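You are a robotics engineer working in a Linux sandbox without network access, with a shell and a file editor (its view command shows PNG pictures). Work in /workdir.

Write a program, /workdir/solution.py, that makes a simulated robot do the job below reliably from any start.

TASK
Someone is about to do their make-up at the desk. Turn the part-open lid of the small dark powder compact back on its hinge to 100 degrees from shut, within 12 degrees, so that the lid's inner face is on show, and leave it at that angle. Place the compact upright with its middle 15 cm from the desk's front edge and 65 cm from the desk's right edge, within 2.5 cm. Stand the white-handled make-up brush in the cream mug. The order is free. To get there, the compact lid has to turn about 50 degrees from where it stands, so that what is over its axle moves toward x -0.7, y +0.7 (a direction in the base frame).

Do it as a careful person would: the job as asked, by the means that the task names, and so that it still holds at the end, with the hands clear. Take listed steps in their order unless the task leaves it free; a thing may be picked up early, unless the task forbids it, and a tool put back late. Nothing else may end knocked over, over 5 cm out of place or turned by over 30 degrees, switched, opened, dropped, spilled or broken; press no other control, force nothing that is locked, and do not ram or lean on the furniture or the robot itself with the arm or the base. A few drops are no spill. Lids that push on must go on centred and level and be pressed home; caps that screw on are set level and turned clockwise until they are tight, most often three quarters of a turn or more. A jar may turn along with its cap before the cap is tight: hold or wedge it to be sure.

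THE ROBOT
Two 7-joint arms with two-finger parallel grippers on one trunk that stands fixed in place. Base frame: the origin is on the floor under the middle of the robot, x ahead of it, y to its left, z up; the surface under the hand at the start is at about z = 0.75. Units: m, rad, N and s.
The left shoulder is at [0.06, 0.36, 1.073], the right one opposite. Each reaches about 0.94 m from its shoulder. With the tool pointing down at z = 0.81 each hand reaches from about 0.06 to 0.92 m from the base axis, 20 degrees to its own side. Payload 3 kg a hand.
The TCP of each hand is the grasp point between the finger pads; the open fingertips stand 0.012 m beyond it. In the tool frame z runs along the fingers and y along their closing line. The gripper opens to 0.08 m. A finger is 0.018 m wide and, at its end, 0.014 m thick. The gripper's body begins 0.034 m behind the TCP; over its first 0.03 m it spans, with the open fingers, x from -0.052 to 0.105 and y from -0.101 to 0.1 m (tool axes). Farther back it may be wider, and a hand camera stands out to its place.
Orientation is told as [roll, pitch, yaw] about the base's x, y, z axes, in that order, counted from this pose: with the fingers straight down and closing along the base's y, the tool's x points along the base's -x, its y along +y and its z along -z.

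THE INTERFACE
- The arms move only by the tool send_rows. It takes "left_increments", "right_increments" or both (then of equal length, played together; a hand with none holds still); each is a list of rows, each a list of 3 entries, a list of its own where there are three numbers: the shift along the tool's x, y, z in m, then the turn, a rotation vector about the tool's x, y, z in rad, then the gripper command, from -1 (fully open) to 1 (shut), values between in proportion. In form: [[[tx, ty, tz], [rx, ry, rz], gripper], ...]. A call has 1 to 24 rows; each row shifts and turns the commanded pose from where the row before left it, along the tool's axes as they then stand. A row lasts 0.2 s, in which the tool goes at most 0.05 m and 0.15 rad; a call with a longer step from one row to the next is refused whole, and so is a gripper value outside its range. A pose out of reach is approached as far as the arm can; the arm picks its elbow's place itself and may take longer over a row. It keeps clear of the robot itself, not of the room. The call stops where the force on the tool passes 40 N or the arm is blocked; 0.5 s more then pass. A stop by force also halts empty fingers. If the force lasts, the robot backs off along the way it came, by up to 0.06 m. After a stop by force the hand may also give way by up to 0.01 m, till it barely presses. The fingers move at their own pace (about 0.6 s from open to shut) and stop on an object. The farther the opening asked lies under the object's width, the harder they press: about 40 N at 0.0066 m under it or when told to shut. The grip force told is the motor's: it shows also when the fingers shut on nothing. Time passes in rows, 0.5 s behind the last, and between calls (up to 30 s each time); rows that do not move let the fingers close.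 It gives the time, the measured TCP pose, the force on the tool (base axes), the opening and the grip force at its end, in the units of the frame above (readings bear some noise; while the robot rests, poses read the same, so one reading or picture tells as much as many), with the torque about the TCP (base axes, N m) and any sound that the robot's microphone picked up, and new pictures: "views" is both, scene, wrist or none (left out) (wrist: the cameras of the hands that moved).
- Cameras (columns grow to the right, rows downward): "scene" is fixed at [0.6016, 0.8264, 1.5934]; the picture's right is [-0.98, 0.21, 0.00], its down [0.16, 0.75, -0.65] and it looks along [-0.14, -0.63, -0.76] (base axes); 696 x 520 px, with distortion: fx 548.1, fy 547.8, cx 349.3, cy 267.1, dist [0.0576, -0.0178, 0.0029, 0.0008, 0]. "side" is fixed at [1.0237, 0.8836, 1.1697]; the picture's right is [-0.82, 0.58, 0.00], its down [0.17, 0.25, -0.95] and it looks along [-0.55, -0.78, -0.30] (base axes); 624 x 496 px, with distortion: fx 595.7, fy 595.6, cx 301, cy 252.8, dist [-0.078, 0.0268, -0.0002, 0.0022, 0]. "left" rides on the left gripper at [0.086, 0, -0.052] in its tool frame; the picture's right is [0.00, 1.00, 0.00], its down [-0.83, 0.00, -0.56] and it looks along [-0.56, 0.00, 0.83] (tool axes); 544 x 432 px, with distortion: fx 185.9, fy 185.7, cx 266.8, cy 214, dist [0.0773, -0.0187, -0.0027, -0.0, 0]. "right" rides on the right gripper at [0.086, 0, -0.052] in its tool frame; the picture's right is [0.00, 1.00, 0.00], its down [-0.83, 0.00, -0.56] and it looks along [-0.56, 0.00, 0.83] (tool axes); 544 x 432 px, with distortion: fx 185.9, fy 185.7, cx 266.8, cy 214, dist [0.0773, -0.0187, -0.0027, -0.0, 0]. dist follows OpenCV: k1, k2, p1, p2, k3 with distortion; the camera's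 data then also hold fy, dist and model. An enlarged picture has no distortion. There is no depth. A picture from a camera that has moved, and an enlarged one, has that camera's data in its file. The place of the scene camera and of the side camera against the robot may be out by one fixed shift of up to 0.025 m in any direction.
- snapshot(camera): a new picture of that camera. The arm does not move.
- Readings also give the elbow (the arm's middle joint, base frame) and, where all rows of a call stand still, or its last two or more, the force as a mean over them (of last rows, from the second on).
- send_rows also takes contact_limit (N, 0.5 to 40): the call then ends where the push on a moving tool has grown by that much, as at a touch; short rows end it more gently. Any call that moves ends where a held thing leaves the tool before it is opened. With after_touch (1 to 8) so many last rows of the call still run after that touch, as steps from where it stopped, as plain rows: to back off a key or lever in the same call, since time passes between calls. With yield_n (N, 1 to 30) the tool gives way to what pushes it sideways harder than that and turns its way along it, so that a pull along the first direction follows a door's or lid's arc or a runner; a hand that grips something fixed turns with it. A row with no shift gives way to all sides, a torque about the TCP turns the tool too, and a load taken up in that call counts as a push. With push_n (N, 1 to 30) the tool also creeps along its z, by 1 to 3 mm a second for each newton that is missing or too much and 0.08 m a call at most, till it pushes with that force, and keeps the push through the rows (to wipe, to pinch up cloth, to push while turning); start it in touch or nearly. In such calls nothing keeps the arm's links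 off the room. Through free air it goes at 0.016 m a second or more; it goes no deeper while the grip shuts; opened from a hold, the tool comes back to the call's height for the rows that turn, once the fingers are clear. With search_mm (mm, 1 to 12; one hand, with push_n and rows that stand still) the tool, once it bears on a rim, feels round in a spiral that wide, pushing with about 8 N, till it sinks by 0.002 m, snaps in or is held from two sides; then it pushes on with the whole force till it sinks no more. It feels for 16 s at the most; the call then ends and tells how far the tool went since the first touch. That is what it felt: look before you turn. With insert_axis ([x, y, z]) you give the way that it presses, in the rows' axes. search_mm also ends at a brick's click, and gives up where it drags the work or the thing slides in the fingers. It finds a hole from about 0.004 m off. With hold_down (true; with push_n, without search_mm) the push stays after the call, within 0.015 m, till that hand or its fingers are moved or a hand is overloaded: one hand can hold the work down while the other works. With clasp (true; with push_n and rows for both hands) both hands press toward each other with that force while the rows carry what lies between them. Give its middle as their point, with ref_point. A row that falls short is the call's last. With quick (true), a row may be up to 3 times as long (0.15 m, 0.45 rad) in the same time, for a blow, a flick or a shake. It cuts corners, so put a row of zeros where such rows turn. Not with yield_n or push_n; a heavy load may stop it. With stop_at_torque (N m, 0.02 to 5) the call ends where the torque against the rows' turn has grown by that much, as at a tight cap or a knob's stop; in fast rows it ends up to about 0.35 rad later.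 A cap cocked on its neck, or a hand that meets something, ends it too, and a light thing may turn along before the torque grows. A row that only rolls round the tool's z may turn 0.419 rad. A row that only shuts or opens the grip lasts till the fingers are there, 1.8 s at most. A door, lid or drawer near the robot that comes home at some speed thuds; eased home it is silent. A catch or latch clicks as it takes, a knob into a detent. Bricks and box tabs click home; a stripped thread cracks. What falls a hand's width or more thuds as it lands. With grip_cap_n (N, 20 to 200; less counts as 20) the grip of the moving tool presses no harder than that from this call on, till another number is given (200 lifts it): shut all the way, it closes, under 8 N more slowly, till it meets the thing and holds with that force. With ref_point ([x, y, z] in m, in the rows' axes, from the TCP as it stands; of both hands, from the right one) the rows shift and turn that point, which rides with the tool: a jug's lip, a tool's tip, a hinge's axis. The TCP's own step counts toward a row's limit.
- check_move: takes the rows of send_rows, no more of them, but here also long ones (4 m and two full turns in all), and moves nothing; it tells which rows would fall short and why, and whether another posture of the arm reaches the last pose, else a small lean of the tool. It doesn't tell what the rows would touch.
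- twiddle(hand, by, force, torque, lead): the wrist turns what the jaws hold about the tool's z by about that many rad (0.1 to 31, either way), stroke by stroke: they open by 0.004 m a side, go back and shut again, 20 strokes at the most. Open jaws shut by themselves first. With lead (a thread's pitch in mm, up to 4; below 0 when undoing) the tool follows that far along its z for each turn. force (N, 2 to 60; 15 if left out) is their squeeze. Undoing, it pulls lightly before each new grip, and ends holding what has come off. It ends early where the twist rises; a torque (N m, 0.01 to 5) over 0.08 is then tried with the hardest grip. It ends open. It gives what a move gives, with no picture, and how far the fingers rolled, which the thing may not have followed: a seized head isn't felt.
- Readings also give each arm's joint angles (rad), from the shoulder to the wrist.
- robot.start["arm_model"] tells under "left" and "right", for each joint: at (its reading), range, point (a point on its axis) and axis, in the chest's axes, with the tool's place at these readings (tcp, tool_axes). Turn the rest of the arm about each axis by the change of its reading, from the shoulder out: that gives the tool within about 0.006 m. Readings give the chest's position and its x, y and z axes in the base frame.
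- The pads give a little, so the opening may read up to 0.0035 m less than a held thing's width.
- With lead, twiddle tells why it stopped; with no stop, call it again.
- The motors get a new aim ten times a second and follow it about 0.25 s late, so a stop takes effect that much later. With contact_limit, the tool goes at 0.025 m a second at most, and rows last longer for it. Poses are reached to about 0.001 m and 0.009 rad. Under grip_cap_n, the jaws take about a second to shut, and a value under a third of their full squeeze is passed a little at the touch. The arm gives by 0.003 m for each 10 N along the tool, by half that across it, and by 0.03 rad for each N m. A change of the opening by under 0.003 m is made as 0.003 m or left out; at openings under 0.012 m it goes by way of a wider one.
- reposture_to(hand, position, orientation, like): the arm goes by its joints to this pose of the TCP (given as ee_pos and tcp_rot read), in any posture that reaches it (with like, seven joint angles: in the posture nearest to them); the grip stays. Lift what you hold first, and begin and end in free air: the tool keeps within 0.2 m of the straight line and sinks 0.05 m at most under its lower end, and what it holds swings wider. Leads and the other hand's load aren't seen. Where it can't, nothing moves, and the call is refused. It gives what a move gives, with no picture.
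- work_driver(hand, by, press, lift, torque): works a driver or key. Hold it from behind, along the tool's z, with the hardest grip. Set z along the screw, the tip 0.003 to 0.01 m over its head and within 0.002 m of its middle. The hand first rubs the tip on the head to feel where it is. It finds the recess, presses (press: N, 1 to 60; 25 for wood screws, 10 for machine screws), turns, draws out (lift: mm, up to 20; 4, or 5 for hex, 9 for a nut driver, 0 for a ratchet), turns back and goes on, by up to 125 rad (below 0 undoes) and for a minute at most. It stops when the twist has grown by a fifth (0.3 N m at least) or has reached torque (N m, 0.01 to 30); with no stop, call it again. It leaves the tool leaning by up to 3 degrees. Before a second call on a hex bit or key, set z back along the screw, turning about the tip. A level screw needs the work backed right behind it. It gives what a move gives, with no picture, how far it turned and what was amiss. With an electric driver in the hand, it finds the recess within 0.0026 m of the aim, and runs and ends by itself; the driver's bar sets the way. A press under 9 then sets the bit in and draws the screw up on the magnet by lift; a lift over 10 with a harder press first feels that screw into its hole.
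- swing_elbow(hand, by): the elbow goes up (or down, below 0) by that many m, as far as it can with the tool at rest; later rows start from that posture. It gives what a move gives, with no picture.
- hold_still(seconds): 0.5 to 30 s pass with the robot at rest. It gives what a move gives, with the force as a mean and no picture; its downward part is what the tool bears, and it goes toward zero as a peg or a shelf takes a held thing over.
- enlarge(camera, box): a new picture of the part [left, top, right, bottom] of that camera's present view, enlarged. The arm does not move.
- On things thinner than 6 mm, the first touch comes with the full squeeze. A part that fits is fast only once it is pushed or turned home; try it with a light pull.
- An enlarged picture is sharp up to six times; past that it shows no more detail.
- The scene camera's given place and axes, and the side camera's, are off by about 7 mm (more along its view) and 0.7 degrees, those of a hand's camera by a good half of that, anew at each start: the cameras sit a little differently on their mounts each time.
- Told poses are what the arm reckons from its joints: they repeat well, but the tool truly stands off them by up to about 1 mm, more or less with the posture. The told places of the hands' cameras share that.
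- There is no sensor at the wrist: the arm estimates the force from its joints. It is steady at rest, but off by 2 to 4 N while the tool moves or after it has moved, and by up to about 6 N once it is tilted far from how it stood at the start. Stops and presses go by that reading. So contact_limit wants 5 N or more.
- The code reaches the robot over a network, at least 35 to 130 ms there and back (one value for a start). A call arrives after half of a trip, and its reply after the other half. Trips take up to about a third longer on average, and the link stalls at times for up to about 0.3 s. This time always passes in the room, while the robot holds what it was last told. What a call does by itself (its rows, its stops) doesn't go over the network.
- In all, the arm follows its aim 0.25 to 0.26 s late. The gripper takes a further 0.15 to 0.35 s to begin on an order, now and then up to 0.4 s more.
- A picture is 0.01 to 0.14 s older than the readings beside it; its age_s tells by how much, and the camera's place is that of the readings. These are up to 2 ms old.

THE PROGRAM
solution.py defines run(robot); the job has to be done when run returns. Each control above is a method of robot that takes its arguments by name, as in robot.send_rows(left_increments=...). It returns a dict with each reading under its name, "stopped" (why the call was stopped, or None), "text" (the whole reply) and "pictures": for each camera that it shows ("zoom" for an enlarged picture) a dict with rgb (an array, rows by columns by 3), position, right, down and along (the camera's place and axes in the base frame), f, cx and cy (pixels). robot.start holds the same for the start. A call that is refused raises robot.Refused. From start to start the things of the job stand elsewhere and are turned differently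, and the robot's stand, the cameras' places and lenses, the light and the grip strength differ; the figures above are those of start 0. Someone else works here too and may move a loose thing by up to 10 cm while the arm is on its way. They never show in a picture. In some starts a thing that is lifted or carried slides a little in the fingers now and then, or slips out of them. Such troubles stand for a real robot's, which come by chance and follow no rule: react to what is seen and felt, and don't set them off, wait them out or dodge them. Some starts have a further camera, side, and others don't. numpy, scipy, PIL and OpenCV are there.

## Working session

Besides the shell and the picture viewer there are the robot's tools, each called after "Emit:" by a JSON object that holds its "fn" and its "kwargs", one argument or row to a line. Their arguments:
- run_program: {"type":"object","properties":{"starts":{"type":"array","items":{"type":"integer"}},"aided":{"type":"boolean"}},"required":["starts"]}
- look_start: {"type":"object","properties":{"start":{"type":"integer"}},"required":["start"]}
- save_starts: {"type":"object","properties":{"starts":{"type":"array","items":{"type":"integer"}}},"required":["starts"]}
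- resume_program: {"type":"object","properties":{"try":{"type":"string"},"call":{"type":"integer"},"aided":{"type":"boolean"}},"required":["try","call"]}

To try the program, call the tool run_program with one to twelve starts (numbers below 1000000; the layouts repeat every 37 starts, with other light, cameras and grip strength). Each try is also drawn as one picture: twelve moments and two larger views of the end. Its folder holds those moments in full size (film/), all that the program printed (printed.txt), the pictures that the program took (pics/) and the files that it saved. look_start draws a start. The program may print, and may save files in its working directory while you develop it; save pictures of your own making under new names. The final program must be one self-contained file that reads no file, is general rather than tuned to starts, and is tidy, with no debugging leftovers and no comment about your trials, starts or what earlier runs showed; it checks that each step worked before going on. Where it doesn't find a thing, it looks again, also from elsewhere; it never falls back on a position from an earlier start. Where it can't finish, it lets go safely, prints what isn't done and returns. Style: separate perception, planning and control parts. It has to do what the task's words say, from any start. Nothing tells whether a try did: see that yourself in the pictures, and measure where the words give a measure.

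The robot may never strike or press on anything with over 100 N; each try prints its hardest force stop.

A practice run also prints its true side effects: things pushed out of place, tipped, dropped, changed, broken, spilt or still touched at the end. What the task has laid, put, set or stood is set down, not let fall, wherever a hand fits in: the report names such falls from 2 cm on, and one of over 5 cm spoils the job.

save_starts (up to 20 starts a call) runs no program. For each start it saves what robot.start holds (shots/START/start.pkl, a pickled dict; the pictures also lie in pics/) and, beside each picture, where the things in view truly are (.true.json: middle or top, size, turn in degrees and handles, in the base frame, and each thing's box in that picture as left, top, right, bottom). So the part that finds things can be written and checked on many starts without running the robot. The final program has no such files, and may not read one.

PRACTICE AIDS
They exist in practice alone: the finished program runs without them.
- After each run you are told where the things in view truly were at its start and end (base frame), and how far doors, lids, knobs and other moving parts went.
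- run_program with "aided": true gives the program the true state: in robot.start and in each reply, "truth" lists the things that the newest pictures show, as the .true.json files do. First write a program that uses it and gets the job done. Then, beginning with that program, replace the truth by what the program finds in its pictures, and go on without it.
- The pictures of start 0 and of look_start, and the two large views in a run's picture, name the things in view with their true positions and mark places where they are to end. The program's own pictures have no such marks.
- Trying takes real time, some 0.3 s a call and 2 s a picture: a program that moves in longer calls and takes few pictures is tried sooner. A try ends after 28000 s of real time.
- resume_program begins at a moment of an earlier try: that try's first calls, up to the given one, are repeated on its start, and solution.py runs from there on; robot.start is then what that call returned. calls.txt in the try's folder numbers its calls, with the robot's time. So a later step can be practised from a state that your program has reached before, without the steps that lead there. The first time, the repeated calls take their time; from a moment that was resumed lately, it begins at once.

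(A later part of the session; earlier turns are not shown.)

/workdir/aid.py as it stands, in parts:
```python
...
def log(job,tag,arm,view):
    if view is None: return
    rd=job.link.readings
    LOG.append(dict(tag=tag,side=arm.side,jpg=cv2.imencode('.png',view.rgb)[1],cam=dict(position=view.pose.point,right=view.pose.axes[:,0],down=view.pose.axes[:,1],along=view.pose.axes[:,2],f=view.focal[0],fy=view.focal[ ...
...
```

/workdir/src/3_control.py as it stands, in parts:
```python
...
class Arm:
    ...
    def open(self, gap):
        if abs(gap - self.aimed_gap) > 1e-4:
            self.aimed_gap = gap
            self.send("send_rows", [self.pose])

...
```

```bash
cd /workdir && cat src/3_control.py
```

```text
# ======================================================================================
# Control
# ======================================================================================

TOOL_DOWN = np.diag([-1.0, 1.0, -1.0])
ROWS_PER_CALL = 24
TOUCH_N, BUMP_N = 6.0, 9.0
GENTLE_GRIP_N, FIRM_GRIP_N = 20.0, 60.0
ROUNDS = 14


class NoWay(Trouble):
    """No pose with room and in reach was found for a step."""


class Link:
    """The robot with its latest readings."""

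    def __init__(self, robot):
        self.robot, self.readings = robot, robot.start

    def call(self, control, **arguments):
        try:
            reply = getattr(self.robot, control)(**arguments)
        except self.robot.Refused as refusal:
            raise Trouble(f"{control} was refused: {refusal}") from refusal
        if "left_ee_pos" in reply:
            self.readings = reply
        return reply


class Arm:
    """One arm with its gripper and camera."""

    def __init__(self, link, side):
        self.link, self.side = link, side
        start = link.robot.start
        self.chain = Chain(start["arm_model"][side], Pose(np.array(start["chest position"]), np.array(start["chest axes"]).T))
        self.lens = start["pictures"][side]
        self.camera_shift = np.zeros(3)
        self.aimed_gap = OPEN_GAP

    @property
    def pose(self):
        readings = self.link.readings
        axes = Rotation.from_euler("xyz", readings[f"{self.side}_tcp_rot"]).as_matrix() @ TOOL_DOWN
        return Pose(np.array(readings[f"{self.side}_ee_pos"]), axes)

    @property
    def joints(self):
        return np.array(self.link.readings[f"{self.side}_joint angles"])

    @property
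    def gap(self):
        return self.link.readings[f"{self.side}_finger_gap"]

    def rows(self, path):
        rows, last = [], self.pose
        for pose in path:
            twist = Rotation.from_matrix(last.axes.T @ pose.axes).as_rotvec()
            rows.append([last.to_local(pose.point).tolist(), twist.tolist(), 1 - 2 * self.aimed_gap / OPEN_GAP])
            last = pose
        return rows

    def send(self, control, path, **options):
        return self.link.call(control, **{f"{self.side}_increments": self.rows(path)}, **options)

    def can_follow(self, path):
        picks = np.unique(np.linspace(0, len(path) - 1, ROWS_PER_CALL).round().astype(int))
        try:
            return "every row is in reach" in self.send("check_move", [path[i] for i in picks])["text"]
        except Trouble:
            return False

    def is_at(self, goal, distance=0.004, angle=0.04):
        twist = Rotation.from_matrix(self.pose.axes.T @ goal.axes).magnitude()
        return np.linalg.norm(self.pose.point - goal.point) < distance and twist < angle

    def follow(self, path, **options):
        """Moves along a path; tells whether the hand got to its end."""
        for first in range(0, len(path), ROWS_PER_CALL):
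            part = path[first:first + ROWS_PER_CALL]
            if self.send("send_rows", part, **options)["stopped"] or not self.is_at(part[-1], 0.006, 0.025):
                return self.is_at(path[-1], 0.002) if options else self.is_at(path[-1])
        return True

    def move(self, goal, step=0.03, angle=0.12):
        if not self.follow(blend(self.pose, goal, step, angle)):
            raise Trouble(f"the {self.side} hand was stopped on its way")

    def feel(self, goal, limit):
        """Goes slowly toward the goal until it touches something; tells how far short it stopped."""
        self.follow(blend(self.pose, goal, 0.005), contact_limit=limit)
        return np.linalg.norm(self.pose.point - goal.point)

    def open(self, gap):
        if abs(gap - self.aimed_gap) > 1e-4:
            self.aimed_gap = gap
            self.send("send_rows", [self.pose])

    def close(self, force):
        self.aimed_gap = 0.0
        self.send("send_rows", [self.pose], grip_cap_n=force)
        self.wait(0.5)

    def wait(self, seconds):
        self.link.call("hold_still", seconds=seconds)

    def expected_view(self):
        """What the camera would show from here, without taking a picture."""
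        pose = self.pose
        right, down, along = (pose.axes @ HAND_CAMERA.axes).T
        return View({**self.lens, "position": pose.to_base(HAND_CAMERA.point), "right": right, "down": down, "along": along},
                    self.camera_shift)

    def picture(self):
        return self.link.call("snapshot", camera=self.side)["pictures"][self.side]

    def wide_view(self):
        return View(self.picture(), self.camera_shift)

    def close_view(self, point, radius):
        """An enlarged view round a point, or None if the camera faces elsewhere."""
        view = self.expected_view()
        if not view.shows(point, 12) or view.scale(point) < 0:
            return None
        pixels = view.project(point + radius * np.vstack([np.eye(3), -np.eye(3)]) @ view.pose.axes.T * 1.0)
        low = np.clip(pixels.min(0), 0, view.size).astype(int)
        high = np.clip(pixels.max(0) + 1, 0, view.size).astype(int)
        reply = self.link.call("enlarge", camera=self.side, box=[*low.tolist(), *high.tolist()])
        return View(reply["pictures"]["zoom"], self.camera_shift)


class Job:
    """Looks at the desk, does the first step that is still open, and looks again."""

    def __init__(self, robot):
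        self.link = Link(robot)
        self.arms = {side: Arm(self.link, side) for side in SIDES}
        self.chains = {side: arm.chain for side, arm in self.arms.items()}
        self.world = World(None)

    def other(self, arm):
        return self.arms[SIDES[arm.side == "left"]]

    # ---- getting about ---------------------------------------------------------------

    def try_travel(self, arm, goal, then=(), load=None):
        """Takes a clear route to the goal from which the poses of `then` can be followed; tells whether there was one."""
        world = self.world if load is None else replace(self.world, brush=None)
        onward = through([goal, *then], 0.06, 0.3)[1:]
        gap = max(arm.aimed_gap, arm.gap)
        for path in plan_routes(world, arm.chain, arm.joints, arm.pose, goal, gap, load, 0.04 if load is None else 0.025):
            if arm.can_follow(path + onward):
                if not arm.follow(path):
                    raise Trouble(f"the {arm.side} hand was stopped on its way")
                return True
        return False

    def travel(self, arm, goal):
        if not arm.is_at(goal) and not self.try_travel(arm, goal):
            self.unwind(arm, raised(goal, TRAVEL_Z + 0.05))
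            if not self.try_travel(arm, goal):
                raise NoWay(f"the {arm.side} hand finds no route")

    def unwind(self, arm, pose):
        """Goes by the joints to a pose high over the desk, in an easy posture."""
        arm.follow(blend(arm.pose, raised(arm.pose, TRAVEL_Z + 0.05)))
        angles = Rotation.from_matrix(pose.axes @ TOOL_DOWN).as_euler("xyz")
        self.link.call("reposture_to", hand=arm.side, position=pose.point.tolist(), orientation=angles.tolist(),
                       like=arm.chain.posture(pose).tolist())

    def start_on(self, plans, load=None):
        """Takes a hand to the first pose of the first plan that its arm can carry out."""
        for plan in plans:
            if self.try_travel(self.arms[plan.side], plan.poses[0], plan.poses[1:], load):
                return plan
        raise NoWay("no plan can be reached")

    def stand_aside(self, arm, target):
        """Puts the idle hand out of the other's way, with its camera on the target."""
        self.travel(arm, watch_pose(arm.side, target))

    # ---- grasping --------------------------------------------------------------------

    def reach_for(self, name, planner):
        """Brings the open fingers round a thing, which is looked at twice on the way; gives the arm and its plan."""
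        plan = next(iter(planner(self.world, self.chains)), None)
        if plan is None:
            raise NoWay(f"no grasp on the {name}")
        arm, target = self.arms[plan.side], getattr(self.world, name).middle
        self.stand_aside(self.other(arm), target)
        arm.open(OPEN_GAP)
        self.start_on(plan_look(self.world, self.chains, arm.side, target, plan.poses[1].axes[:, 0]))
        self.measure(arm, name)
        arm.open(plan.gap)
        plan = self.start_on(planner(self.world, {arm.side: arm.chain}))
        arm.open(plan.gap)
        self.confirm(arm, name)
        for _ in range(2):
            if arm.feel(plan.poses[1], BUMP_N) < 0.003:
                return arm, plan
        arm.move(plan.poses[0])
        raise Trouble(f"the hand met something on its way to the {name}")

    def take(self, arm, plan, force, widths):
        arm.close(force)
        if not widths[0] < arm.gap < widths[1]:
            gap = arm.gap
            self.let_go(arm, plan.gap, plan.poses[0])
            raise Trouble(f"the fingers closed to {gap * 1000:.0f} mm")

    def let_go(self, arm, gap, retreat):
        arm.open(gap)
        arm.wait(0.5)
        arm.move(retreat, 0.015)

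    def set_down(self, arm, pose):
        """Lowers what the hand holds until it touches; tells how far above the pose that was."""
        arm.feel(pose.shifted(-0.002 * UP), TOUCH_N)
        if arm.pose.point[2] - pose.point[2] > 0.004:
            arm.feel(pose.shifted(-0.002 * UP), TOUCH_N)
        return arm.pose.point[2] - pose.point[2]

    # ---- the compact -----------------------------------------------------------------

    def turn_lid(self):
        arm, plan = self.reach_for("compact", plan_lid)
        self.take(arm, plan, GENTLE_GRIP_N, (0.055, 0.068))
        compact = self.world.compact
        arc = [plan.poses[1].turned(compact.hinge, turn(compact.hinge_axis, angle))
               for angle in np.linspace(0, LID_GOAL - compact.lid, 16)[1:]]
        turned = arm.follow(arc)
        self.let_go(arm, plan.gap, arm.pose.backed(APPROACH))
        if not turned:
            raise Trouble("the lid did not turn all the way")
        self.world = replace(self.world, compact=replace(compact, lid=LID_GOAL))

    def move_compact(self, planner, force):
        arm, plan = self.reach_for("compact", planner)
        self.take(arm, plan, force, (0.055, 0.068) if plan.gap == OPEN_GAP else (0.003, 0.012))
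        held_gap = arm.gap
        _, _, lifted, over, down, _ = plan.poses
        carried = arm.follow(through([arm.pose, lifted, over], 0.015, 0.08)[1:])
        if arm.gap > held_gap - 0.006 and lifted.point[2] > down.point[2]:
            self.set_down(arm, down if carried else arm.pose.shifted((down.point[2] - arm.pose.point[2]) * UP))
        self.let_go(arm, plan.gap, arm.pose.backed(APPROACH))
        if not carried:
            raise Trouble("the compact did not get to its place")
        self.world = replace(self.world, compact=replace(self.world.compact, x=self.world.desk.goal[0], y=self.world.desk.goal[1]))

    def carry_compact(self):
        self.move_compact(plan_carry, FIRM_GRIP_N)

    def draw_compact(self):
        self.move_compact(plan_draw, GENTLE_GRIP_N)

    # ---- the brush -------------------------------------------------------------------

    def lift_brush(self, planner):
        """Picks the brush up; gives the arm and how the brush lies in its tool frame."""
        arm, plan = self.reach_for("brush", planner)
        self.take(arm, plan, FIRM_GRIP_N, (0.006, 0.027))
        held = in_tool(arm.pose, self.world.brush)
        held = Brush(held.tip * [1, 0, 1], unit(held.axis * [1, 0, 1])) if abs(arm.pose.axes[2, 1]) < 0.05 else held
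        self.watch_grip(arm, "grasped")
        arm.move(plan.poses[2], 0.015)
        self.watch_grip(arm, "lifted")
        return arm, held

    def require_hold(self, arm):
        if arm.gap < 0.004:
            raise Trouble("the brush slipped out of the fingers")

    def lay_brush(self, arm, held):
        plan = self.start_on(plan_brush_lay(self.world, self.chains, arm.side, held), brush_points(held))
        self.require_hold(arm)
        arm.move(plan.poses[1].shifted(0.02 * UP), 0.02)
        self.set_down(arm, plan.poses[1].shifted(0.002 * UP))
        self.let_go(arm, plan.gap, plan.poses[2])

    def shift_brush(self):
        self.lay_brush(*self.lift_brush(plan_brush_shift))

    def stand_brush(self):
        arm, held = self.lift_brush(plan_brush_pick)
        self.require_hold(arm)
        watcher = self.other(arm)
        self.stand_aside(watcher, self.world.mug.middle)
        plan = self.start_on(plan_insertion(self.world, self.chains, arm.side, held), brush_points(held))
        self.watch_grip(arm, "over")
        self.require_hold(arm)
        over, down, _ = plan.poses
        arm.feel(down.shifted(0.06 * UP), TOUCH_N)
        short = self.set_down(arm, down)
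        print("short", short)
        self.watch_grip(arm, "down")
        self.let_go(arm, plan.gap, arm.pose.backed(APPROACH))
        self.watch_grip(arm, "released")

    # ---- the whole job ---------------------------------------------------------------

    def open_steps(self):
        """The steps that are still to do, the preferred one first."""
        world, steps = self.world, []
        if world.brush and world.mug and not world.brush.stands:
            steps += [self.stand_brush, self.shift_brush]
        if world.compact:
            lid_set = abs(world.compact.lid - LID_GOAL) < LID_AIM
            if not lid_set:
                steps.append(self.turn_lid)
            if np.linalg.norm(world.compact.foot - world.desk.goal) > PLACE_AIM:
                steps += [self.carry_compact] * int(lid_set) + [self.draw_compact]
        return steps

    def work(self):
        for _ in range(ROUNDS):
            self.survey()
            steps = self.open_steps()
            if not steps:
                return
            for step in steps:
                try:
                    print("step", step.__name__)
                    step()
                    break
                except NoWay as trouble:
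                    print(f"{step.__name__}: {trouble}")
                except Trouble as trouble:
                    print(f"{step.__name__}: {trouble}")
                    break


def run(robot):
    Job(robot).work()
```

Emit:
{"fn": "run_program", "kwargs": {
  "starts": [14,21,2,3,4,6],
  "aided": true
}}

```text
start 14: the program ran to its end; ended at 285 s after 233 calls; force stops 0; side effects: none; picture: runs/011_start14/film.png
truly, at the start (base frame, m): compact lid middle [0.753, -0.046, 0.791], turned to 49.9 degrees (shut 0.0, open 115.0); powder compact middle [0.739, -0.046, 0.757], turned -88.0 degrees; desk front top [0.62, -0.12, 0.75], turned -90.0 degrees; makeup brush middle [0.719, -0.19, 0.766], turned 83.0 degrees; mug middle [0.746, 0.184, 0.797], turned -73.0 degrees; bedside cabinet middle [1.148, -0.918, 0.25], turned -90.0 degrees; pocket tissue pack middle [0.868, 0.302, 0.761], turned 10.0 degrees; tissue middle [0.908, 0.129, 0.754], its own corners [[0.86, 0.229, 0.75], [0.829, 0.043, 0.754], [0.888, 0.112, 0.761], [0.997, 0.204, 0.751]], 85% lying open; left desk drawer middle [0.69, 0.246, 0.649], slid to 0.0 (shut 0.0, open 0.35)
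truly, at the end (base frame, m): compact lid middle [0.68, -0.097, 0.795], turned to 99.6 degrees (shut 0.0, open 115.0); powder compact middle [0.641, -0.1, 0.757], turned -86.0 degrees; desk front top [0.62, -0.12, 0.75], turned -90.0 degrees; makeup brush middle [0.681, 0.185, 0.834], turned -1.0 degrees; mug middle [0.674, 0.165, 0.797], turned -70.0 degrees; bedside cabinet middle [1.148, -0.918, 0.25], turned -90.0 degrees; pocket tissue pack middle [0.868, 0.302, 0.761], turned 10.0 degrees; sponge middle [0.58, 0.59, 0.766]; travel pot lid middle [0.83, 0.55, 0.783], turned -90.0 degrees
truly, parts that move: compact lid turns from 0 (shut) to 115 (open) degrees: 49.9 at the start, 49.8 to 100.3 on the way, 99.6 at the end; left desk drawer slides from 0 (shut) to 350 (open) mm: 0 at the start, 0 to 0 on the way, 0 at the end; right desk drawer slides from 0 (shut) to 350 (open) mm: 0 at the start, 0 to 0 on the way, 0 at the end; laptop lid turns from 0 (shut) to 135 (open) degrees: -0 at the start, -0 to -0 on the way, -0 at the end
fall short: row 16, 17, 18, 19, 20, 21 (row 16: the arm would meet the other arm; short by 0.011 m and 0.052 rad; no clear posture reaches the last pose from here; it does with the tool turned by [-0.192, -0.192, 0.0] rad about the base axes)
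   check: left hand would fall short: row 12, 13, 14, 15, 16, 17, 18, 19, 20, 21, 22, 23, 24 (row 12: joint 7 at its end (1 is at the shoulder); short by 0.02 m and 0.279 rad; no clear posture reaches the last pose from here; it does with the tool turned by [-0.192, -0.
   check: left hand would fall short: row 17, 18, 19, 20, 21, 22, 23 (row 17: the arm would meet the other arm; short by 0.012 m and 0.052 rad; no clear posture reaches the last pose from here; it does with the tool turned by [-0.367, -0.367, 0.0] rad about the base axe
   check: left hand would fall short: row 11, 12, 13, 14, 15, 16, 17, 18, 19, 20, 21, 22, 23, 24 (row 11: joint 7 at its end (1 is at the shoulder); short by 0.012 m and 0.14 rad; no clear posture reaches the last pose from here; it does with the tool turned by [-0.367,
   stopped: stopped in row 5 (left hand): the force on the tool changed by as much as was asked; the commanded pose now li
   truth 147.1 makeup brush ((0.604, -0.002, 0.766), 135.0, 0, None)
step stand_brush
   truth 165.2 makeup brush ((0.605, -0.002, 0.766), 135.0, 0, None)
   in hand grasped [-0.0254  0.0004  0.0134] [ 0.906  0.001 -0.422] 0.0188
   truth 167.4 makeup brush ((0.606, -0.003, 0.875), 135.0, 1, None)
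   in hand lifted [-0.0254  0.0002  0.0138] [ 0.902 -0.007 -0.432] 0.0188
   truth 178.4 makeup brush ((0.68, 0.182, 0.952), 1.0, 74, None)
   in hand over [-0.0253  0.0008  0.0137] [ 0.906 -0.001 -0.423] 0.0188
   truth 178.4 makeup brush ((0.68, 0.182, 0.952), 2.0, 74, None)
short 0.0005541950829119902
   truth 184.3 makeup brush ((0.681, 0.183, 0.843), 0.0, 74, None)
   in hand down [-0.0253 -0.0002  0.0137] [ 0.908 -0.002 -0.419] 0.0188
   truth 188.6 makeup brush ((0.681, 0.185, 0.834), -1.0, 53, None)
   in hand released [-0.0295 -0.002   0.0826] [ 0.998  0.009 -0.068] 0.0399
step turn_lid
   truth 249.0 compact lid ((0.78, -0.045, 0.795), None, None, 99.5)
   truth 249.0 powder compact ((0.74, -0.047, 0.757), -87.0, 0, None)
step carry_compact
   stopped: stopped in row 3 (right hand): the force on the tool changed by as much as was asked; the commanded pose now l
   truth 284.4 compact lid ((0.68, -0.097, 0.795), None, None, 99.6)
   truth 284.4 powder compact ((0.641, -0.1, 0.757), -86.0, 0, None)

start 21: the program ran to its end; ended at 185 s after 136 calls; force stops 0; side effects: none; picture: runs/011_start21/film.png
truly, at the start (base frame, m): compact lid middle [0.626, -0.134, 0.791], turned to 49.9 degrees (shut 0.0, open 115.0); powder compact middle [0.632, -0.146, 0.757], turned 26.0 degrees; desk front top [0.57, -0.07, 0.75], turned -90.0 degrees; makeup brush middle [0.486, 0.033, 0.766], turned 76.0 degrees; mug middle [0.511, 0.207, 0.797], turned 85.0 degrees; bedside cabinet middle [1.098, -0.868, 0.25], turned -90.0 degrees
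truly, at the end (base frame, m): compact lid middle [0.572, -0.013, 0.794], turned to 100.1 degrees (shut 0.0, open 115.0); powder compact middle [0.59, -0.049, 0.757], turned 27.0 degrees; desk front top [0.57, -0.07, 0.75], turned -90.0 degrees; makeup brush middle [0.521, 0.189, 0.834], turned 0.0 degrees; mug middle [0.511, 0.207, 0.797], turned 85.0 degrees; bedside cabinet middle [1.098, -0.868, 0.25], turned -90.0 degrees; pocket tissue pack middle [0.818, 0.352, 0.761], turned 10.0 degrees; right desk drawer middle [0.64, -0.353, 0.649], slid to 0.0 (shut 0.0, open 0.35); left desk drawer middle [0.64, 0.296, 0.649], slid to 0.0 (shut 0.0, open 0.35); tissue middle [0.858, 0.18, 0.754], its own corners [[0.81, 0.279, 0.75], [0.779, 0.093, 0.754], [0.838, 0.162, 0.761], [0.947, 0.254, 0.751]], 85% lying open
truly, parts that move: compact lid turns from 0 (shut) to 115 (open) degrees: 49.9 at the start, 49.9 to 100.1 on the way, 100.1 at the end; left desk drawer slides from 0 (shut) to 350 (open) mm: 0 at the start, 0 to 0 on the way, 0 at the end; right desk drawer slides from 0 (shut) to 350 (open) mm: 0 at the start, 0 to 0 on the way, 0 at the end; hand soap pump slides from 0 (shut) to 13 (open) mm: -0 at the start, -0 to -0 on the way, -0 at the end; sprayer button slides from 0 (shut) to 4 (open) mm: -0 at the start, -0 to -0 on the way, -0 at the end
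step stand_brush
stand_brush: no grasp on the brush
step shift_brush
   truth 23.4 makeup brush ((0.486, 0.033, 0.766), 75.0, 1, None)
   in hand grasped [ 0.0141  0.0001 -0.0011] [-1.    -0.018 -0.012] 0.0153
   truth 25.7 makeup brush ((0.486, 0.033, 0.874), 75.0, 2, None)
   in hand lifted [ 0.0139 -0.0002 -0.0008] [-0.999 -0.017 -0.042] 0.0153
   truth 47.3 makeup brush ((0.546, 0.0, 0.766), -1.0, 0, None)
step stand_brush
   in hand grasped [-0.0234 -0.0004  0.0126] [ 0.906  0.    -0.422] 0.0185
   truth 73.7 makeup brush ((0.546, 0.0, 0.875), -1.0, 0, None)
   in hand lifted [-0.0239  0.0001  0.0124] [ 0.906  0.    -0.422] 0.0185
   truth 80.6 makeup brush ((0.521, 0.188, 0.953), -1.0, 74, None)
   in hand over [-0.0231 -0.      0.0127] [ 0.908  0.005 -0.419] 0.0185
   stopped: stopped in row 13 (left hand): the force on the tool changed by as much as was asked; the commanded pose now l
short 0.0002584263318494706
   truth 86.9 makeup brush ((0.522, 0.188, 0.843), 0.0, 74, None)
   in hand down [-0.0238  0.0003  0.0128] [ 0.908  0.003 -0.419] 0.0185
   truth 91.0 makeup brush ((0.521, 0.189, 0.834), 0.0, 53, None)
   in hand released [-0.0321 -0.0013  0.0822] [ 0.998  0.002 -0.064] 0.0403
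step turn_lid
   truth 144.1 compact lid ((0.614, -0.109, 0.794), None, None, 100.0)
   truth 144.1 powder compact ((0.632, -0.145, 0.757), 26.0, 0, None)
step carry_compact
   stopped: stopped in row 3 (right hand): the force on the tool changed by as much as was asked; the commanded pose now l
   truth 184.1 compact lid ((0.572, -0.013, 0.794), None, None, 100.1)
   truth 184.1 powder compact ((0.59, -0.049, 0.757), 27.0, 0, None)

start 2: the program ran to its end; ended at 135 s after 102 calls; force stops 0; side effects: none; picture: runs/011_start2/film.png
truly, at the start (base frame, m): compact lid middle [0.629, -0.129, 0.791], turned to 49.9 degrees (shut 0.0, open 115.0); powder compact middle [0.615, -0.131, 0.757], turned -82.0 degrees; desk front top [0.57, -0.07, 0.75], turned -90.0 degrees; makeup brush middle [0.489, 0.117, 0.766], turned 57.0 degrees; mug middle [0.667, 0.241, 0.797], turned -93.0 degrees; bedside cabinet middle [1.098, -0.868, 0.25], turned -90.0 degrees; pocket tissue pack middle [0.818, 0.352, 0.761], turned 10.0 degrees
truly, at the end (base frame, m): compact lid middle [0.627, -0.043, 0.794], turned to 100.1 degrees (shut 0.0, open 115.0); powder compact middle [0.586, -0.044, 0.757], turned -89.0 degrees; desk front top [0.57, -0.07, 0.75], turned -90.0 degrees; makeup brush middle [0.679, 0.265, 0.834], turned 23.0 degrees; mug middle [0.667, 0.241, 0.797], turned -93.0 degrees; bedside cabinet middle [1.098, -0.868, 0.25], turned -90.0 degrees; pocket tissue pack middle [0.818, 0.352, 0.761], turned 10.0 degrees; tissue middle [0.858, 0.18, 0.754], its own corners [[0.81, 0.279, 0.75], [0.779, 0.093, 0.754], [0.838, 0.162, 0.761], [0.947, 0.254, 0.751]], 85% lying open
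truly, parts that move: compact lid turns from 0 (shut) to 115 (open) degrees: 49.9 at the start, 49.9 to 100.1 on the way, 100.1 at the end; right desk drawer slides from 0 (shut) to 350 (open) mm: 0 at the start, 0 to 0 on the way, 0 at the end; hand soap pump slides from 0 (shut) to 13 (open) mm: -0 at the start, -0 to -0 on the way, -0 at the end; left desk drawer slides from 0 (shut) to 350 (open) mm: 0 at the start, 0 to 0 on the way, 0 at the end; sprayer button slides from 0 (shut) to 4 (open) mm: -0 at the start, -0 to -0 on the way, -0 at the end
step stand_brush
   truth 26.4 makeup brush ((0.489, 0.117, 0.766), 57.0, 1, None)
   in hand grasped [-0.0242  0.0004  0.0128] [ 0.899 -0.004 -0.438] 0.0189
   truth 29.1 makeup brush ((0.489, 0.116, 0.875), 58.0, 1, None)
   in hand lifted [-0.0244  0.0001  0.0133] [ 0.899 -0.014 -0.438] 0.0189
   truth 37.1 makeup brush ((0.681, 0.265, 0.956), 22.0, 74, None)
   in hand over [-0.0211 -0.0012  0.0122] [ 0.903 -0.002 -0.429] 0.0177
short -0.0024465288591229983
   truth 43.5 makeup brush ((0.68, 0.266, 0.844), 24.0, 74, None)
   in hand down [-0.0215 -0.0007  0.011 ] [ 0.908 -0.004 -0.419] 0.0177
   truth 47.7 makeup brush ((0.679, 0.265, 0.834), 23.0, 53, None)
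   in hand released [-0.0297 -0.0009  0.0819] [ 0.998 -0.001 -0.066] 0.0397
step turn_lid
   truth 99.0 compact lid ((0.655, -0.126, 0.794), None, None, 99.9)
step carry_compact
   stopped: stopped in row 3 (right hand): the force on the tool changed by as much as was asked; the commanded pose now l
   truth 134.6 compact lid ((0.627, -0.043, 0.794), None, None, 100.1)
   truth 134.6 powder compact ((0.586, -0.044, 0.757), -89.0, 0, None)

start 3: the program ran to its end; ended at 179 s after 127 calls; force stops 0; side effects: none; picture: runs/011_start3/film.png
truly, at the start (base frame, m): compact lid middle [0.723, -0.258, 0.791], turned to 49.9 degrees (shut 0.0, open 115.0); powder compact middle [0.717, -0.245, 0.757], turned -156.0 degrees; desk front top [0.62, -0.02, 0.75], turned -90.0 degrees; makeup brush middle [0.661, 0.26, 0.766], turned 51.0 degrees; mug middle [0.609, 0.442, 0.797], turned 73.0 degrees; bedside cabinet middle [1.148, -0.818, 0.25], turned -90.0 degrees; right desk drawer middle [0.69, -0.303, 0.649], slid to 0.0 (shut 0.0, open 0.35)
truly, at the end (base frame, m): compact lid middle [0.669, -0.029, 0.794], turned to 99.9 degrees (shut 0.0, open 115.0); powder compact middle [0.64, -0.001, 0.757], turned -134.0 degrees; desk front top [0.62, -0.02, 0.75], turned -90.0 degrees; makeup brush middle [0.616, 0.43, 0.834], turned 19.0 degrees; mug middle [0.609, 0.442, 0.797], turned 73.0 degrees; bedside cabinet middle [1.148, -0.818, 0.25], turned -90.0 degrees; pocket tissue pack middle [0.868, 0.402, 0.761], turned 10.0 degrees; right desk drawer middle [0.69, -0.303, 0.649], slid to 0.0 (shut 0.0, open 0.35); tissue middle [0.908, 0.229, 0.754], its own corners [[0.86, 0.329, 0.75], [0.829, 0.143, 0.754], [0.888, 0.212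, 0.761], [0.997, 0.304, 0.751]], 85% lying open; left desk drawer middle [0.69, 0.346, 0.649], slid to 0.0 (shut 0.0, open 0.35)
truly, parts that move: compact lid turns from 0 (shut) to 115 (open) degrees: 49.9 at the start, 49.6 to 99.9 on the way, 99.9 at the end; right desk drawer slides from 0 (shut) to 350 (open) mm: 0 at the start, 0 to 0 on the way, 0 at the end; left desk drawer slides from 0 (shut) to 350 (open) mm: 0 at the start, 0 to 0 on the way, 0 at the end; hand soap pump slides from 0 (shut) to 13 (open) mm: -0 at the start, -0 to -0 on the way, -0 at the end
step stand_brush
   truth 27.1 makeup brush ((0.662, 0.259, 0.766), 50.0, 2, None)
   in hand grasped [-0.0217 -0.0005  0.0183] [ 0.887  0.01  -0.461] 0.0181
   truth 29.5 makeup brush ((0.661, 0.26, 0.876), 50.0, 2, None)
   in hand lifted [-0.0217 -0.0003  0.0184] [ 0.889  0.01  -0.458] 0.0181
   truth 37.5 makeup brush ((0.614, 0.429, 0.952), 19.0, 74, None)
   in hand over [-0.0223 -0.0012  0.0185] [ 0.903  0.007 -0.43 ] 0.0181
   truth 37.5 makeup brush ((0.615, 0.428, 0.952), 19.0, 74, None)
   stopped: stopped in row 13 (left hand): the force on the tool changed by as much as was asked; the commanded pose now l
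short 0.00022033128378462496
   truth 44.3 makeup brush ((0.614, 0.428, 0.843), 19.0, 74, None)
   in hand down [-0.0225 -0.0003  0.0178] [ 0.905  0.008 -0.426] 0.0181
   truth 48.8 makeup brush ((0.616, 0.43, 0.834), 19.0, 53, None)
   in hand released [-0.0272 -0.0014  0.0905] [ 0.997  0.026 -0.076] 0.04
step turn_lid
   truth 106.9 compact lid ((0.733, -0.282, 0.795), None, None, 99.5)
   truth 106.9 powder compact ((0.717, -0.246, 0.757), -156.0, 0, None)
step carry_compact
   stopped: stopped in row 14 (right hand): the force on the tool changed by as much as was asked; the commanded pose now 
   stopped: stopped in row 3 (right hand): the force on the tool changed by as much as was asked; the commanded pose now l
carry_compact: the hand met something on its way to the compact
   truth 139.9 compact lid ((0.689, -0.266, 0.794), None, None, 99.8)
   truth 139.9 powder compact ((0.66, -0.238, 0.757), -134.0, 0, None)
step carry_compact
   truth 178.1 compact lid ((0.669, -0.029, 0.794), None, None, 99.9)
   truth 178.1 powder compact ((0.64, -0.001, 0.757), -134.0, 0, None)

start 4: the program ran to its end; ended at 119 s after 92 calls; force stops 0; side effects: none; picture: runs/011_start4/film.png
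truly, at the start (base frame, m): compact lid middle [0.665, -0.242, 0.791], turned to 49.9 degrees (shut 0.0, open 115.0); powder compact middle [0.67, -0.229, 0.757], turned 161.0 degrees; desk front top [0.62, -0.12, 0.75], turned -90.0 degrees; makeup brush middle [0.649, 0.016, 0.766], turned -10.0 degrees; mug middle [0.607, 0.338, 0.797], turned 143.0 degrees; bedside cabinet middle [1.148, -0.918, 0.25], turned -90.0 degrees
truly, at the end (base frame, m): compact lid middle [0.627, -0.138, 0.794], turned to 100.3 degrees (shut 0.0, open 115.0); powder compact middle [0.64, -0.1, 0.757], turned 161.0 degrees; desk front top [0.62, -0.12, 0.75], turned -90.0 degrees; makeup brush middle [0.706, 0.229, 0.757], turned -165.0 degrees; mug middle [0.607, 0.338, 0.797], turned 143.0 degrees; bedside cabinet middle [1.148, -0.918, 0.25], turned -90.0 degrees; pocket tissue pack middle [0.868, 0.302, 0.761], turned 10.0 degrees; left desk drawer middle [0.69, 0.246, 0.649], slid to 0.0 (shut 0.0, open 0.35); right desk drawer middle [0.69, -0.403, 0.649], slid to 0.0 (shut 0.0, open 0.35); sponge middle [0.58, 0.59, 0.766]
truly, parts that move: compact lid turns from 0 (shut) to 115 (open) degrees: 49.9 at the start, 49.9 to 100.3 on the way, 100.3 at the end; left desk drawer slides from 0 (shut) to 350 (open) mm: 0 at the start, 0 to 0 on the way, 0 at the end; right desk drawer slides from 0 (shut) to 350 (open) mm: 0 at the start, 0 to 0 on the way, 0 at the end
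step stand_brush
   truth 28.2 makeup brush ((0.649, 0.016, 0.766), -10.0, 1, None)
   in hand grasped [-0.0262 -0.      0.0091] [ 0.946  0.002 -0.325] 0.0186
   truth 30.5 makeup brush ((0.648, 0.016, 0.875), -10.0, 1, None)
   in hand lifted [-0.0258 -0.0003  0.0094] [ 0.946  0.002 -0.325] 0.0186
   check: right hand would fall short: row 9 (row 9: the arm would meet the other arm; short by 0.005 m and 0.0 rad; no clear posture reaches the last pose from here; it does with the tool turned by [0.035, -0.244, -0.087] rad about the base axes)
   check: right hand would fall short: row 15, 16, 17, 18, 19, 20, 21, 22, 23, 24 (row 15: the arm would meet the other arm; short by 0.008 m and 0.175 rad; no clear posture reaches the last pose from here; it does with the tool turned by [0.035, -0.244, -0.087] rad abo
stand_brush: reposture_to was refused: it found no way there; nothing moved
   truth 47.3 makeup brush ((0.706, 0.229, 0.757), -165.0, 143, None)
step turn_lid
   truth 83.6 compact lid ((0.656, -0.268, 0.794), None, None, 100.2)
   truth 83.6 powder compact ((0.669, -0.23, 0.757), 161.0, 0, None)
step carry_compact
   truth 118.9 compact lid ((0.627, -0.138, 0.794), None, None, 100.3)
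   truth 118.9 powder compact ((0.64, -0.1, 0.757), 161.0, 0, None)

start 6: the program ran to its end; ended at 139 s after 107 calls; force stops 0; side effects: none; picture: runs/011_start6/film.png
truly, at the start (base frame, m): compact lid middle [0.758, 0.007, 0.791], turned to 49.9 degrees (shut 0.0, open 115.0); powder compact middle [0.75, -0.004, 0.757], turned -35.0 degrees; desk front top [0.67, -0.07, 0.75], turned -90.0 degrees; makeup brush middle [0.593, 0.15, 0.766], turned 121.0 degrees; mug middle [0.743, 0.258, 0.797], turned 90.0 degrees; bedside cabinet middle [1.198, -0.868, 0.25], turned -90.0 degrees
truly, at the end (base frame, m): compact lid middle [0.713, -0.018, 0.795], turned to 99.3 degrees (shut 0.0, open 115.0); powder compact middle [0.69, -0.05, 0.757], turned -35.0 degrees; desk front top [0.67, -0.07, 0.75], turned -90.0 degrees; makeup brush middle [0.755, 0.238, 0.834], turned 1.0 degrees; mug middle [0.743, 0.258, 0.797], turned 90.0 degrees; bedside cabinet middle [1.198, -0.868, 0.25], turned -90.0 degrees; pocket tissue pack middle [0.918, 0.352, 0.761], turned 10.0 degrees; left desk drawer middle [0.74, 0.296, 0.649], slid to 0.0 (shut 0.0, open 0.35); right desk drawer middle [0.74, -0.353, 0.649], slid to 0.0 (shut 0.0, open 0.35); tissue middle [0.958, 0.179, 0.754], its own corners [[0.91, 0.279, 0.75], [0.879, 0.093, 0.754], [0.938, 0.162, 0.761], [1.047, 0.254, 0.751]], 85% lying open
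truly, parts that move: compact lid turns from 0 (shut) to 115 (open) degrees: 49.9 at the start, 49.7 to 99.3 on the way, 99.3 at the end; right desk drawer slides from 0 (shut) to 350 (open) mm: 0 at the start, 0 to 0 on the way, 0 at the end; left desk drawer slides from 0 (shut) to 350 (open) mm: 0 at the start, 0 to 0 on the way, 0 at the end; laptop lid turns from 0 (shut) to 135 (open) degrees: -0 at the start, -0 to -0 on the way, -0 at the end
step stand_brush
   in hand grasped [-0.0237  0.      0.0128] [ 0.906  0.002 -0.424] 0.0184
   truth 26.5 makeup brush ((0.592, 0.15, 0.875), 121.0, 0, None)
   in hand lifted [-0.0245 -0.0004  0.0124] [ 0.906  0.002 -0.422] 0.0184
   truth 37.3 makeup brush ((0.755, 0.238, 0.952), 2.0, 74, None)
   in hand over [-0.0249  0.001   0.0127] [ 0.905 -0.009 -0.426] 0.0184
short 0.0011825028877404664
   truth 43.3 makeup brush ((0.756, 0.238, 0.843), 0.0, 74, None)
   in hand down [-0.0254  0.0011  0.013 ] [ 0.907 -0.005 -0.421] 0.0184
   truth 47.8 makeup brush ((0.755, 0.238, 0.834), 1.0, 53, None)
   in hand released [-0.0297  0.0015  0.0817] [ 0.997 -0.011 -0.07 ] 0.0394
step turn_lid
   truth 101.1 compact lid ((0.773, 0.028, 0.795), None, None, 99.3)
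step carry_compact
   truth 138.2 compact lid ((0.713, -0.018, 0.795), None, None, 99.3)
   truth 138.2 powder compact ((0.69, -0.05, 0.757), -35.0, 0, None)
```

```bash
cd /workdir && head -30 runs/011_start14/printed.txt | cut -c1-250; ls -la runs/011_start14 runs/011_start14/pics | head -40; df -h /workdir | tail -1; du -sh runs
```

```text
step stand_brush
stand_brush: no grasp on the brush
step shift_brush
   truth 23.4 makeup brush ((0.72, -0.19, 0.766), 83.0, 1, None)
   in hand grasped [ 0.0137 -0.0003 -0.0027] [-1.    -0.005 -0.022] 0.0154
   truth 25.6 makeup brush ((0.719, -0.191, 0.876), 82.0, 1, None)
   in hand lifted [ 0.0137 -0.0003 -0.0023] [-1.    -0.014 -0.014] 0.0154
   truth 46.0 makeup brush ((0.601, -0.205, 0.766), 90.0, 0, None)
step stand_brush
   in hand grasped [-0.024   0.0002  0.0125] [ 0.906  0.001 -0.422] 0.0186
   truth 67.9 makeup brush ((0.601, -0.205, 0.875), 90.0, 1, None)
   in hand lifted [-0.0242  0.0002  0.0127] [ 0.901  0.002 -0.434] 0.0186
   check: right hand would fall short: row 11 (row 11: the arm would meet the other arm; short by 0.005 m and 0.0 rad; no clear posture reaches the last pose from here; it does with the tool turned by [-0.349, 0.349, -0.157] rad about the base axes)
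   check: right hand would fall short: row 13, 14, 15, 16, 17, 18, 19, 20, 21, 22, 23, 24 (row 13: joint 2, 7 at its end (1 is at the shoulder); short by 0.005 m and 0.105 rad; no clear posture reaches the last pose from here; it does with the tool t
stand_brush: reposture_to was refused: it found no way there; nothing moved
   truth 81.2 makeup brush ((0.701, 0.266, 0.766), 179.0, 0, None)
step stand_brush
   truth 92.9 mug ((0.673, 0.168, 0.797), -69.0, 0, None)
   stopped: stopped in row 2 (left hand): the force on the tool changed by as much as was asked; the commanded pose now li
   stopped: stopped in row 4 (left hand): the force on the tool changed by as much as was asked; the commanded pose now li
stand_brush: the hand met something on its way to the brush
   truth 105.5 mug ((0.674, 0.165, 0.797), -70.0, 0, None)
step stand_brush
stand_brush: no grasp on the brush
step shift_brush
   truth 122.3 makeup brush ((0.701, 0.267, 0.766), 179.0, 0, None)
   in hand grasped [ 0.0611  0.0008 -0.0019] [ 1.    -0.008 -0.002] 0.0116
   truth 124.6 makeup brush ((0.702, 0.266, 0.876), 180.0, 1, None)
   in hand lifted [ 0.0611  0.0009 -0.0018] [ 1.    -0.016 -0.015] 0.0116
   check: left hand would fall short: row 16, 17, 18, 19, 20, 21 (row 16: the arm would meet the other arm; short by 0.011 m and 0.052 rad; no clear posture reaches the last pose from here; it does with the tool turned by [-0.192, -0.192, 0.0] rad ab
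runs/011_start14:
total 19632
drwxr-xr-x  4 agent agent     4096 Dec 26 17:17 .
drwxr-xr-x 17 agent agent     4096 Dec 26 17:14 ..
-rw-r--r--  1 agent agent     4843 Jan  1  1970 calls.txt
drwxr-xr-x  2 agent agent     4096 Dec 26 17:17 film
-rw-r--r--  1 agent agent  1223615 Jan  1  1970 film.png
-rw-r--r--  1 agent agent 18795728 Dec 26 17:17 log.pkl
drwxr-xr-x  2 agent agent     4096 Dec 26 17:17 pics
-rw-r--r--  1 agent agent     4634 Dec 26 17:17 printed.txt
-rw-r--r--  1 agent agent    47485 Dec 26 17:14 solution.py

runs/011_start14/pics:
total 20176
drwxr-xr-x 2 agent agent   4096 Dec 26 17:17 .
drwxr-xr-x 4 agent agent   4096 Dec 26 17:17 ..
-rw-r--r-- 1 agent agent    272 Jan  1  1970 000_left.json
-rw-r--r-- 1 agent agent 265433 Jan  1  1970 000_left.png
-rw-r--r-- 1 agent agent    273 Jan  1  1970 000_right.json
-rw-r--r-- 1 agent agent 259553 Jan  1  1970 000_right.png
-rw-r--r-- 1 agent agent    275 Jan  1  1970 000_scene.json
-rw-r--r-- 1 agent agent 467883 Jan  1  1970 000_scene.png
-rw-r--r-- 1 agent agent    275 Jan  1  1970 000_side.json
-rw-r--r-- 1 agent agent 378694 Jan  1  1970 000_side.png
-rw-r--r-- 1 agent agent    271 Jan  1  1970 005_left.json
-rw-r--r-- 1 agent agent 259968 Jan  1  1970 005_left.png
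-rw-r--r-- 1 agent agent    273 Jan  1  1970 006_right.json
-rw-r--r-- 1 agent agent 253402 Jan  1  1970 006_right.png
-rw-r--r-- 1 agent agent    198 Jan  1  1970 007_zoom.json
-rw-r--r-- 1 agent agent 247962 Jan  1  1970 007_zoom.png
-rw-r--r-- 1 agent agent    192 Jan  1  1970 008_zoom.json
-rw-r--r-- 1 agent agent 250719 Jan  1  1970 008_zoom.png
-rw-r--r-- 1 agent agent    194 Jan  1  1970 009_zoom.json
-rw-r--r-- 1 agent agent 243307 Jan  1  1970 009_zoom.png
-rw-r--r-- 1 agent agent    276 Jan  1  1970 017_right.json
-rw-r--r-- 1 agent agent 259782 Jan  1  1970 017_right.png
-rw-r--r-- 1 agent agent    199 Jan  1  1970 018_zoom.json
-rw-r--r-- 1 agent agent 244884 Jan  1  1970 018_zoom.png
-rw-r--r-- 1 agent agent    198 Jan  1  1970 022_zoom.json
-rw-r--r-- 1 agent agent 242514 Jan  1  1970 022_zoom.png
/dev/vda        252G  1.9G   80G   3% /
343M	runs
```

```bash
cd /workdir && cat > lg.py <<'EOF'
import pickle,glob,cv2,numpy as np,sys
def load(run):
    L=pickle.load(open(f'/workdir/runs/{run}/log.pkl','rb'))
    return L
def img(e): return cv2.imdecode(e['jpg'],1)
def pic(e): return dict(e['cam'],rgb=img(e))
def sheet(ims,out,cols=4,scale=0.7,labels=None):
    w,h=int(544*scale),int(435*scale); rows=(len(ims)+cols-1)//cols
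    M=np.zeros((rows*h,cols*w,3),np.uint8)
    for i,im in enumerate(ims):
        if im.ndim==2: im=np.dstack([im]*3)
        t=cv2.resize(im.astype(np.uint8),(w,h),interpolation=cv2.INTER_AREA)
        if labels: cv2.putText(t,str(labels[i]),(4,14),0,0.45,(0,255,0),1,cv2.LINE_AA)
        M[i//cols*h:(i//cols+1)*h,i%cols*w:(i%cols+1)*w]=t
    cv2.imwrite(f'/workdir/v/{out}.png',M[...,::-1])
if __name__=='__main__':
    L=load(sys.argv[1]); print(len(L),[e['tag'] for e in L])
    sel=[e for e in L if len(sys.argv)<3 or any(e['tag'].startswith(k) for k in sys.argv[2].split(','))]
    sheet([img(e) for e in sel],'s',cols=5,scale=0.7,labels=[e['tag']+' '+e['side'] for e in sel])
EOF
python3 lg.py 011_start2
```

```text
36 ['survey', 'survey', 'far compact', 'far mug', 'far brush', 'look wide', 'look brush', 'confirm brush', 'grip grasped', 'grip lifted', 'grip over', 'watch over', 'grip down', 'watch down', 'grip released', 'survey', 'survey', 'far compact', 'far mug', 'far brush', 'look wide', 'look compact', 'confirm compact', 'survey', 'survey', 'far compact', 'far mug', 'far brush', 'look wide', 'look compact', 'confirm compact', 'survey', 'survey', 'far compact', 'far mug', 'far brush']
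```

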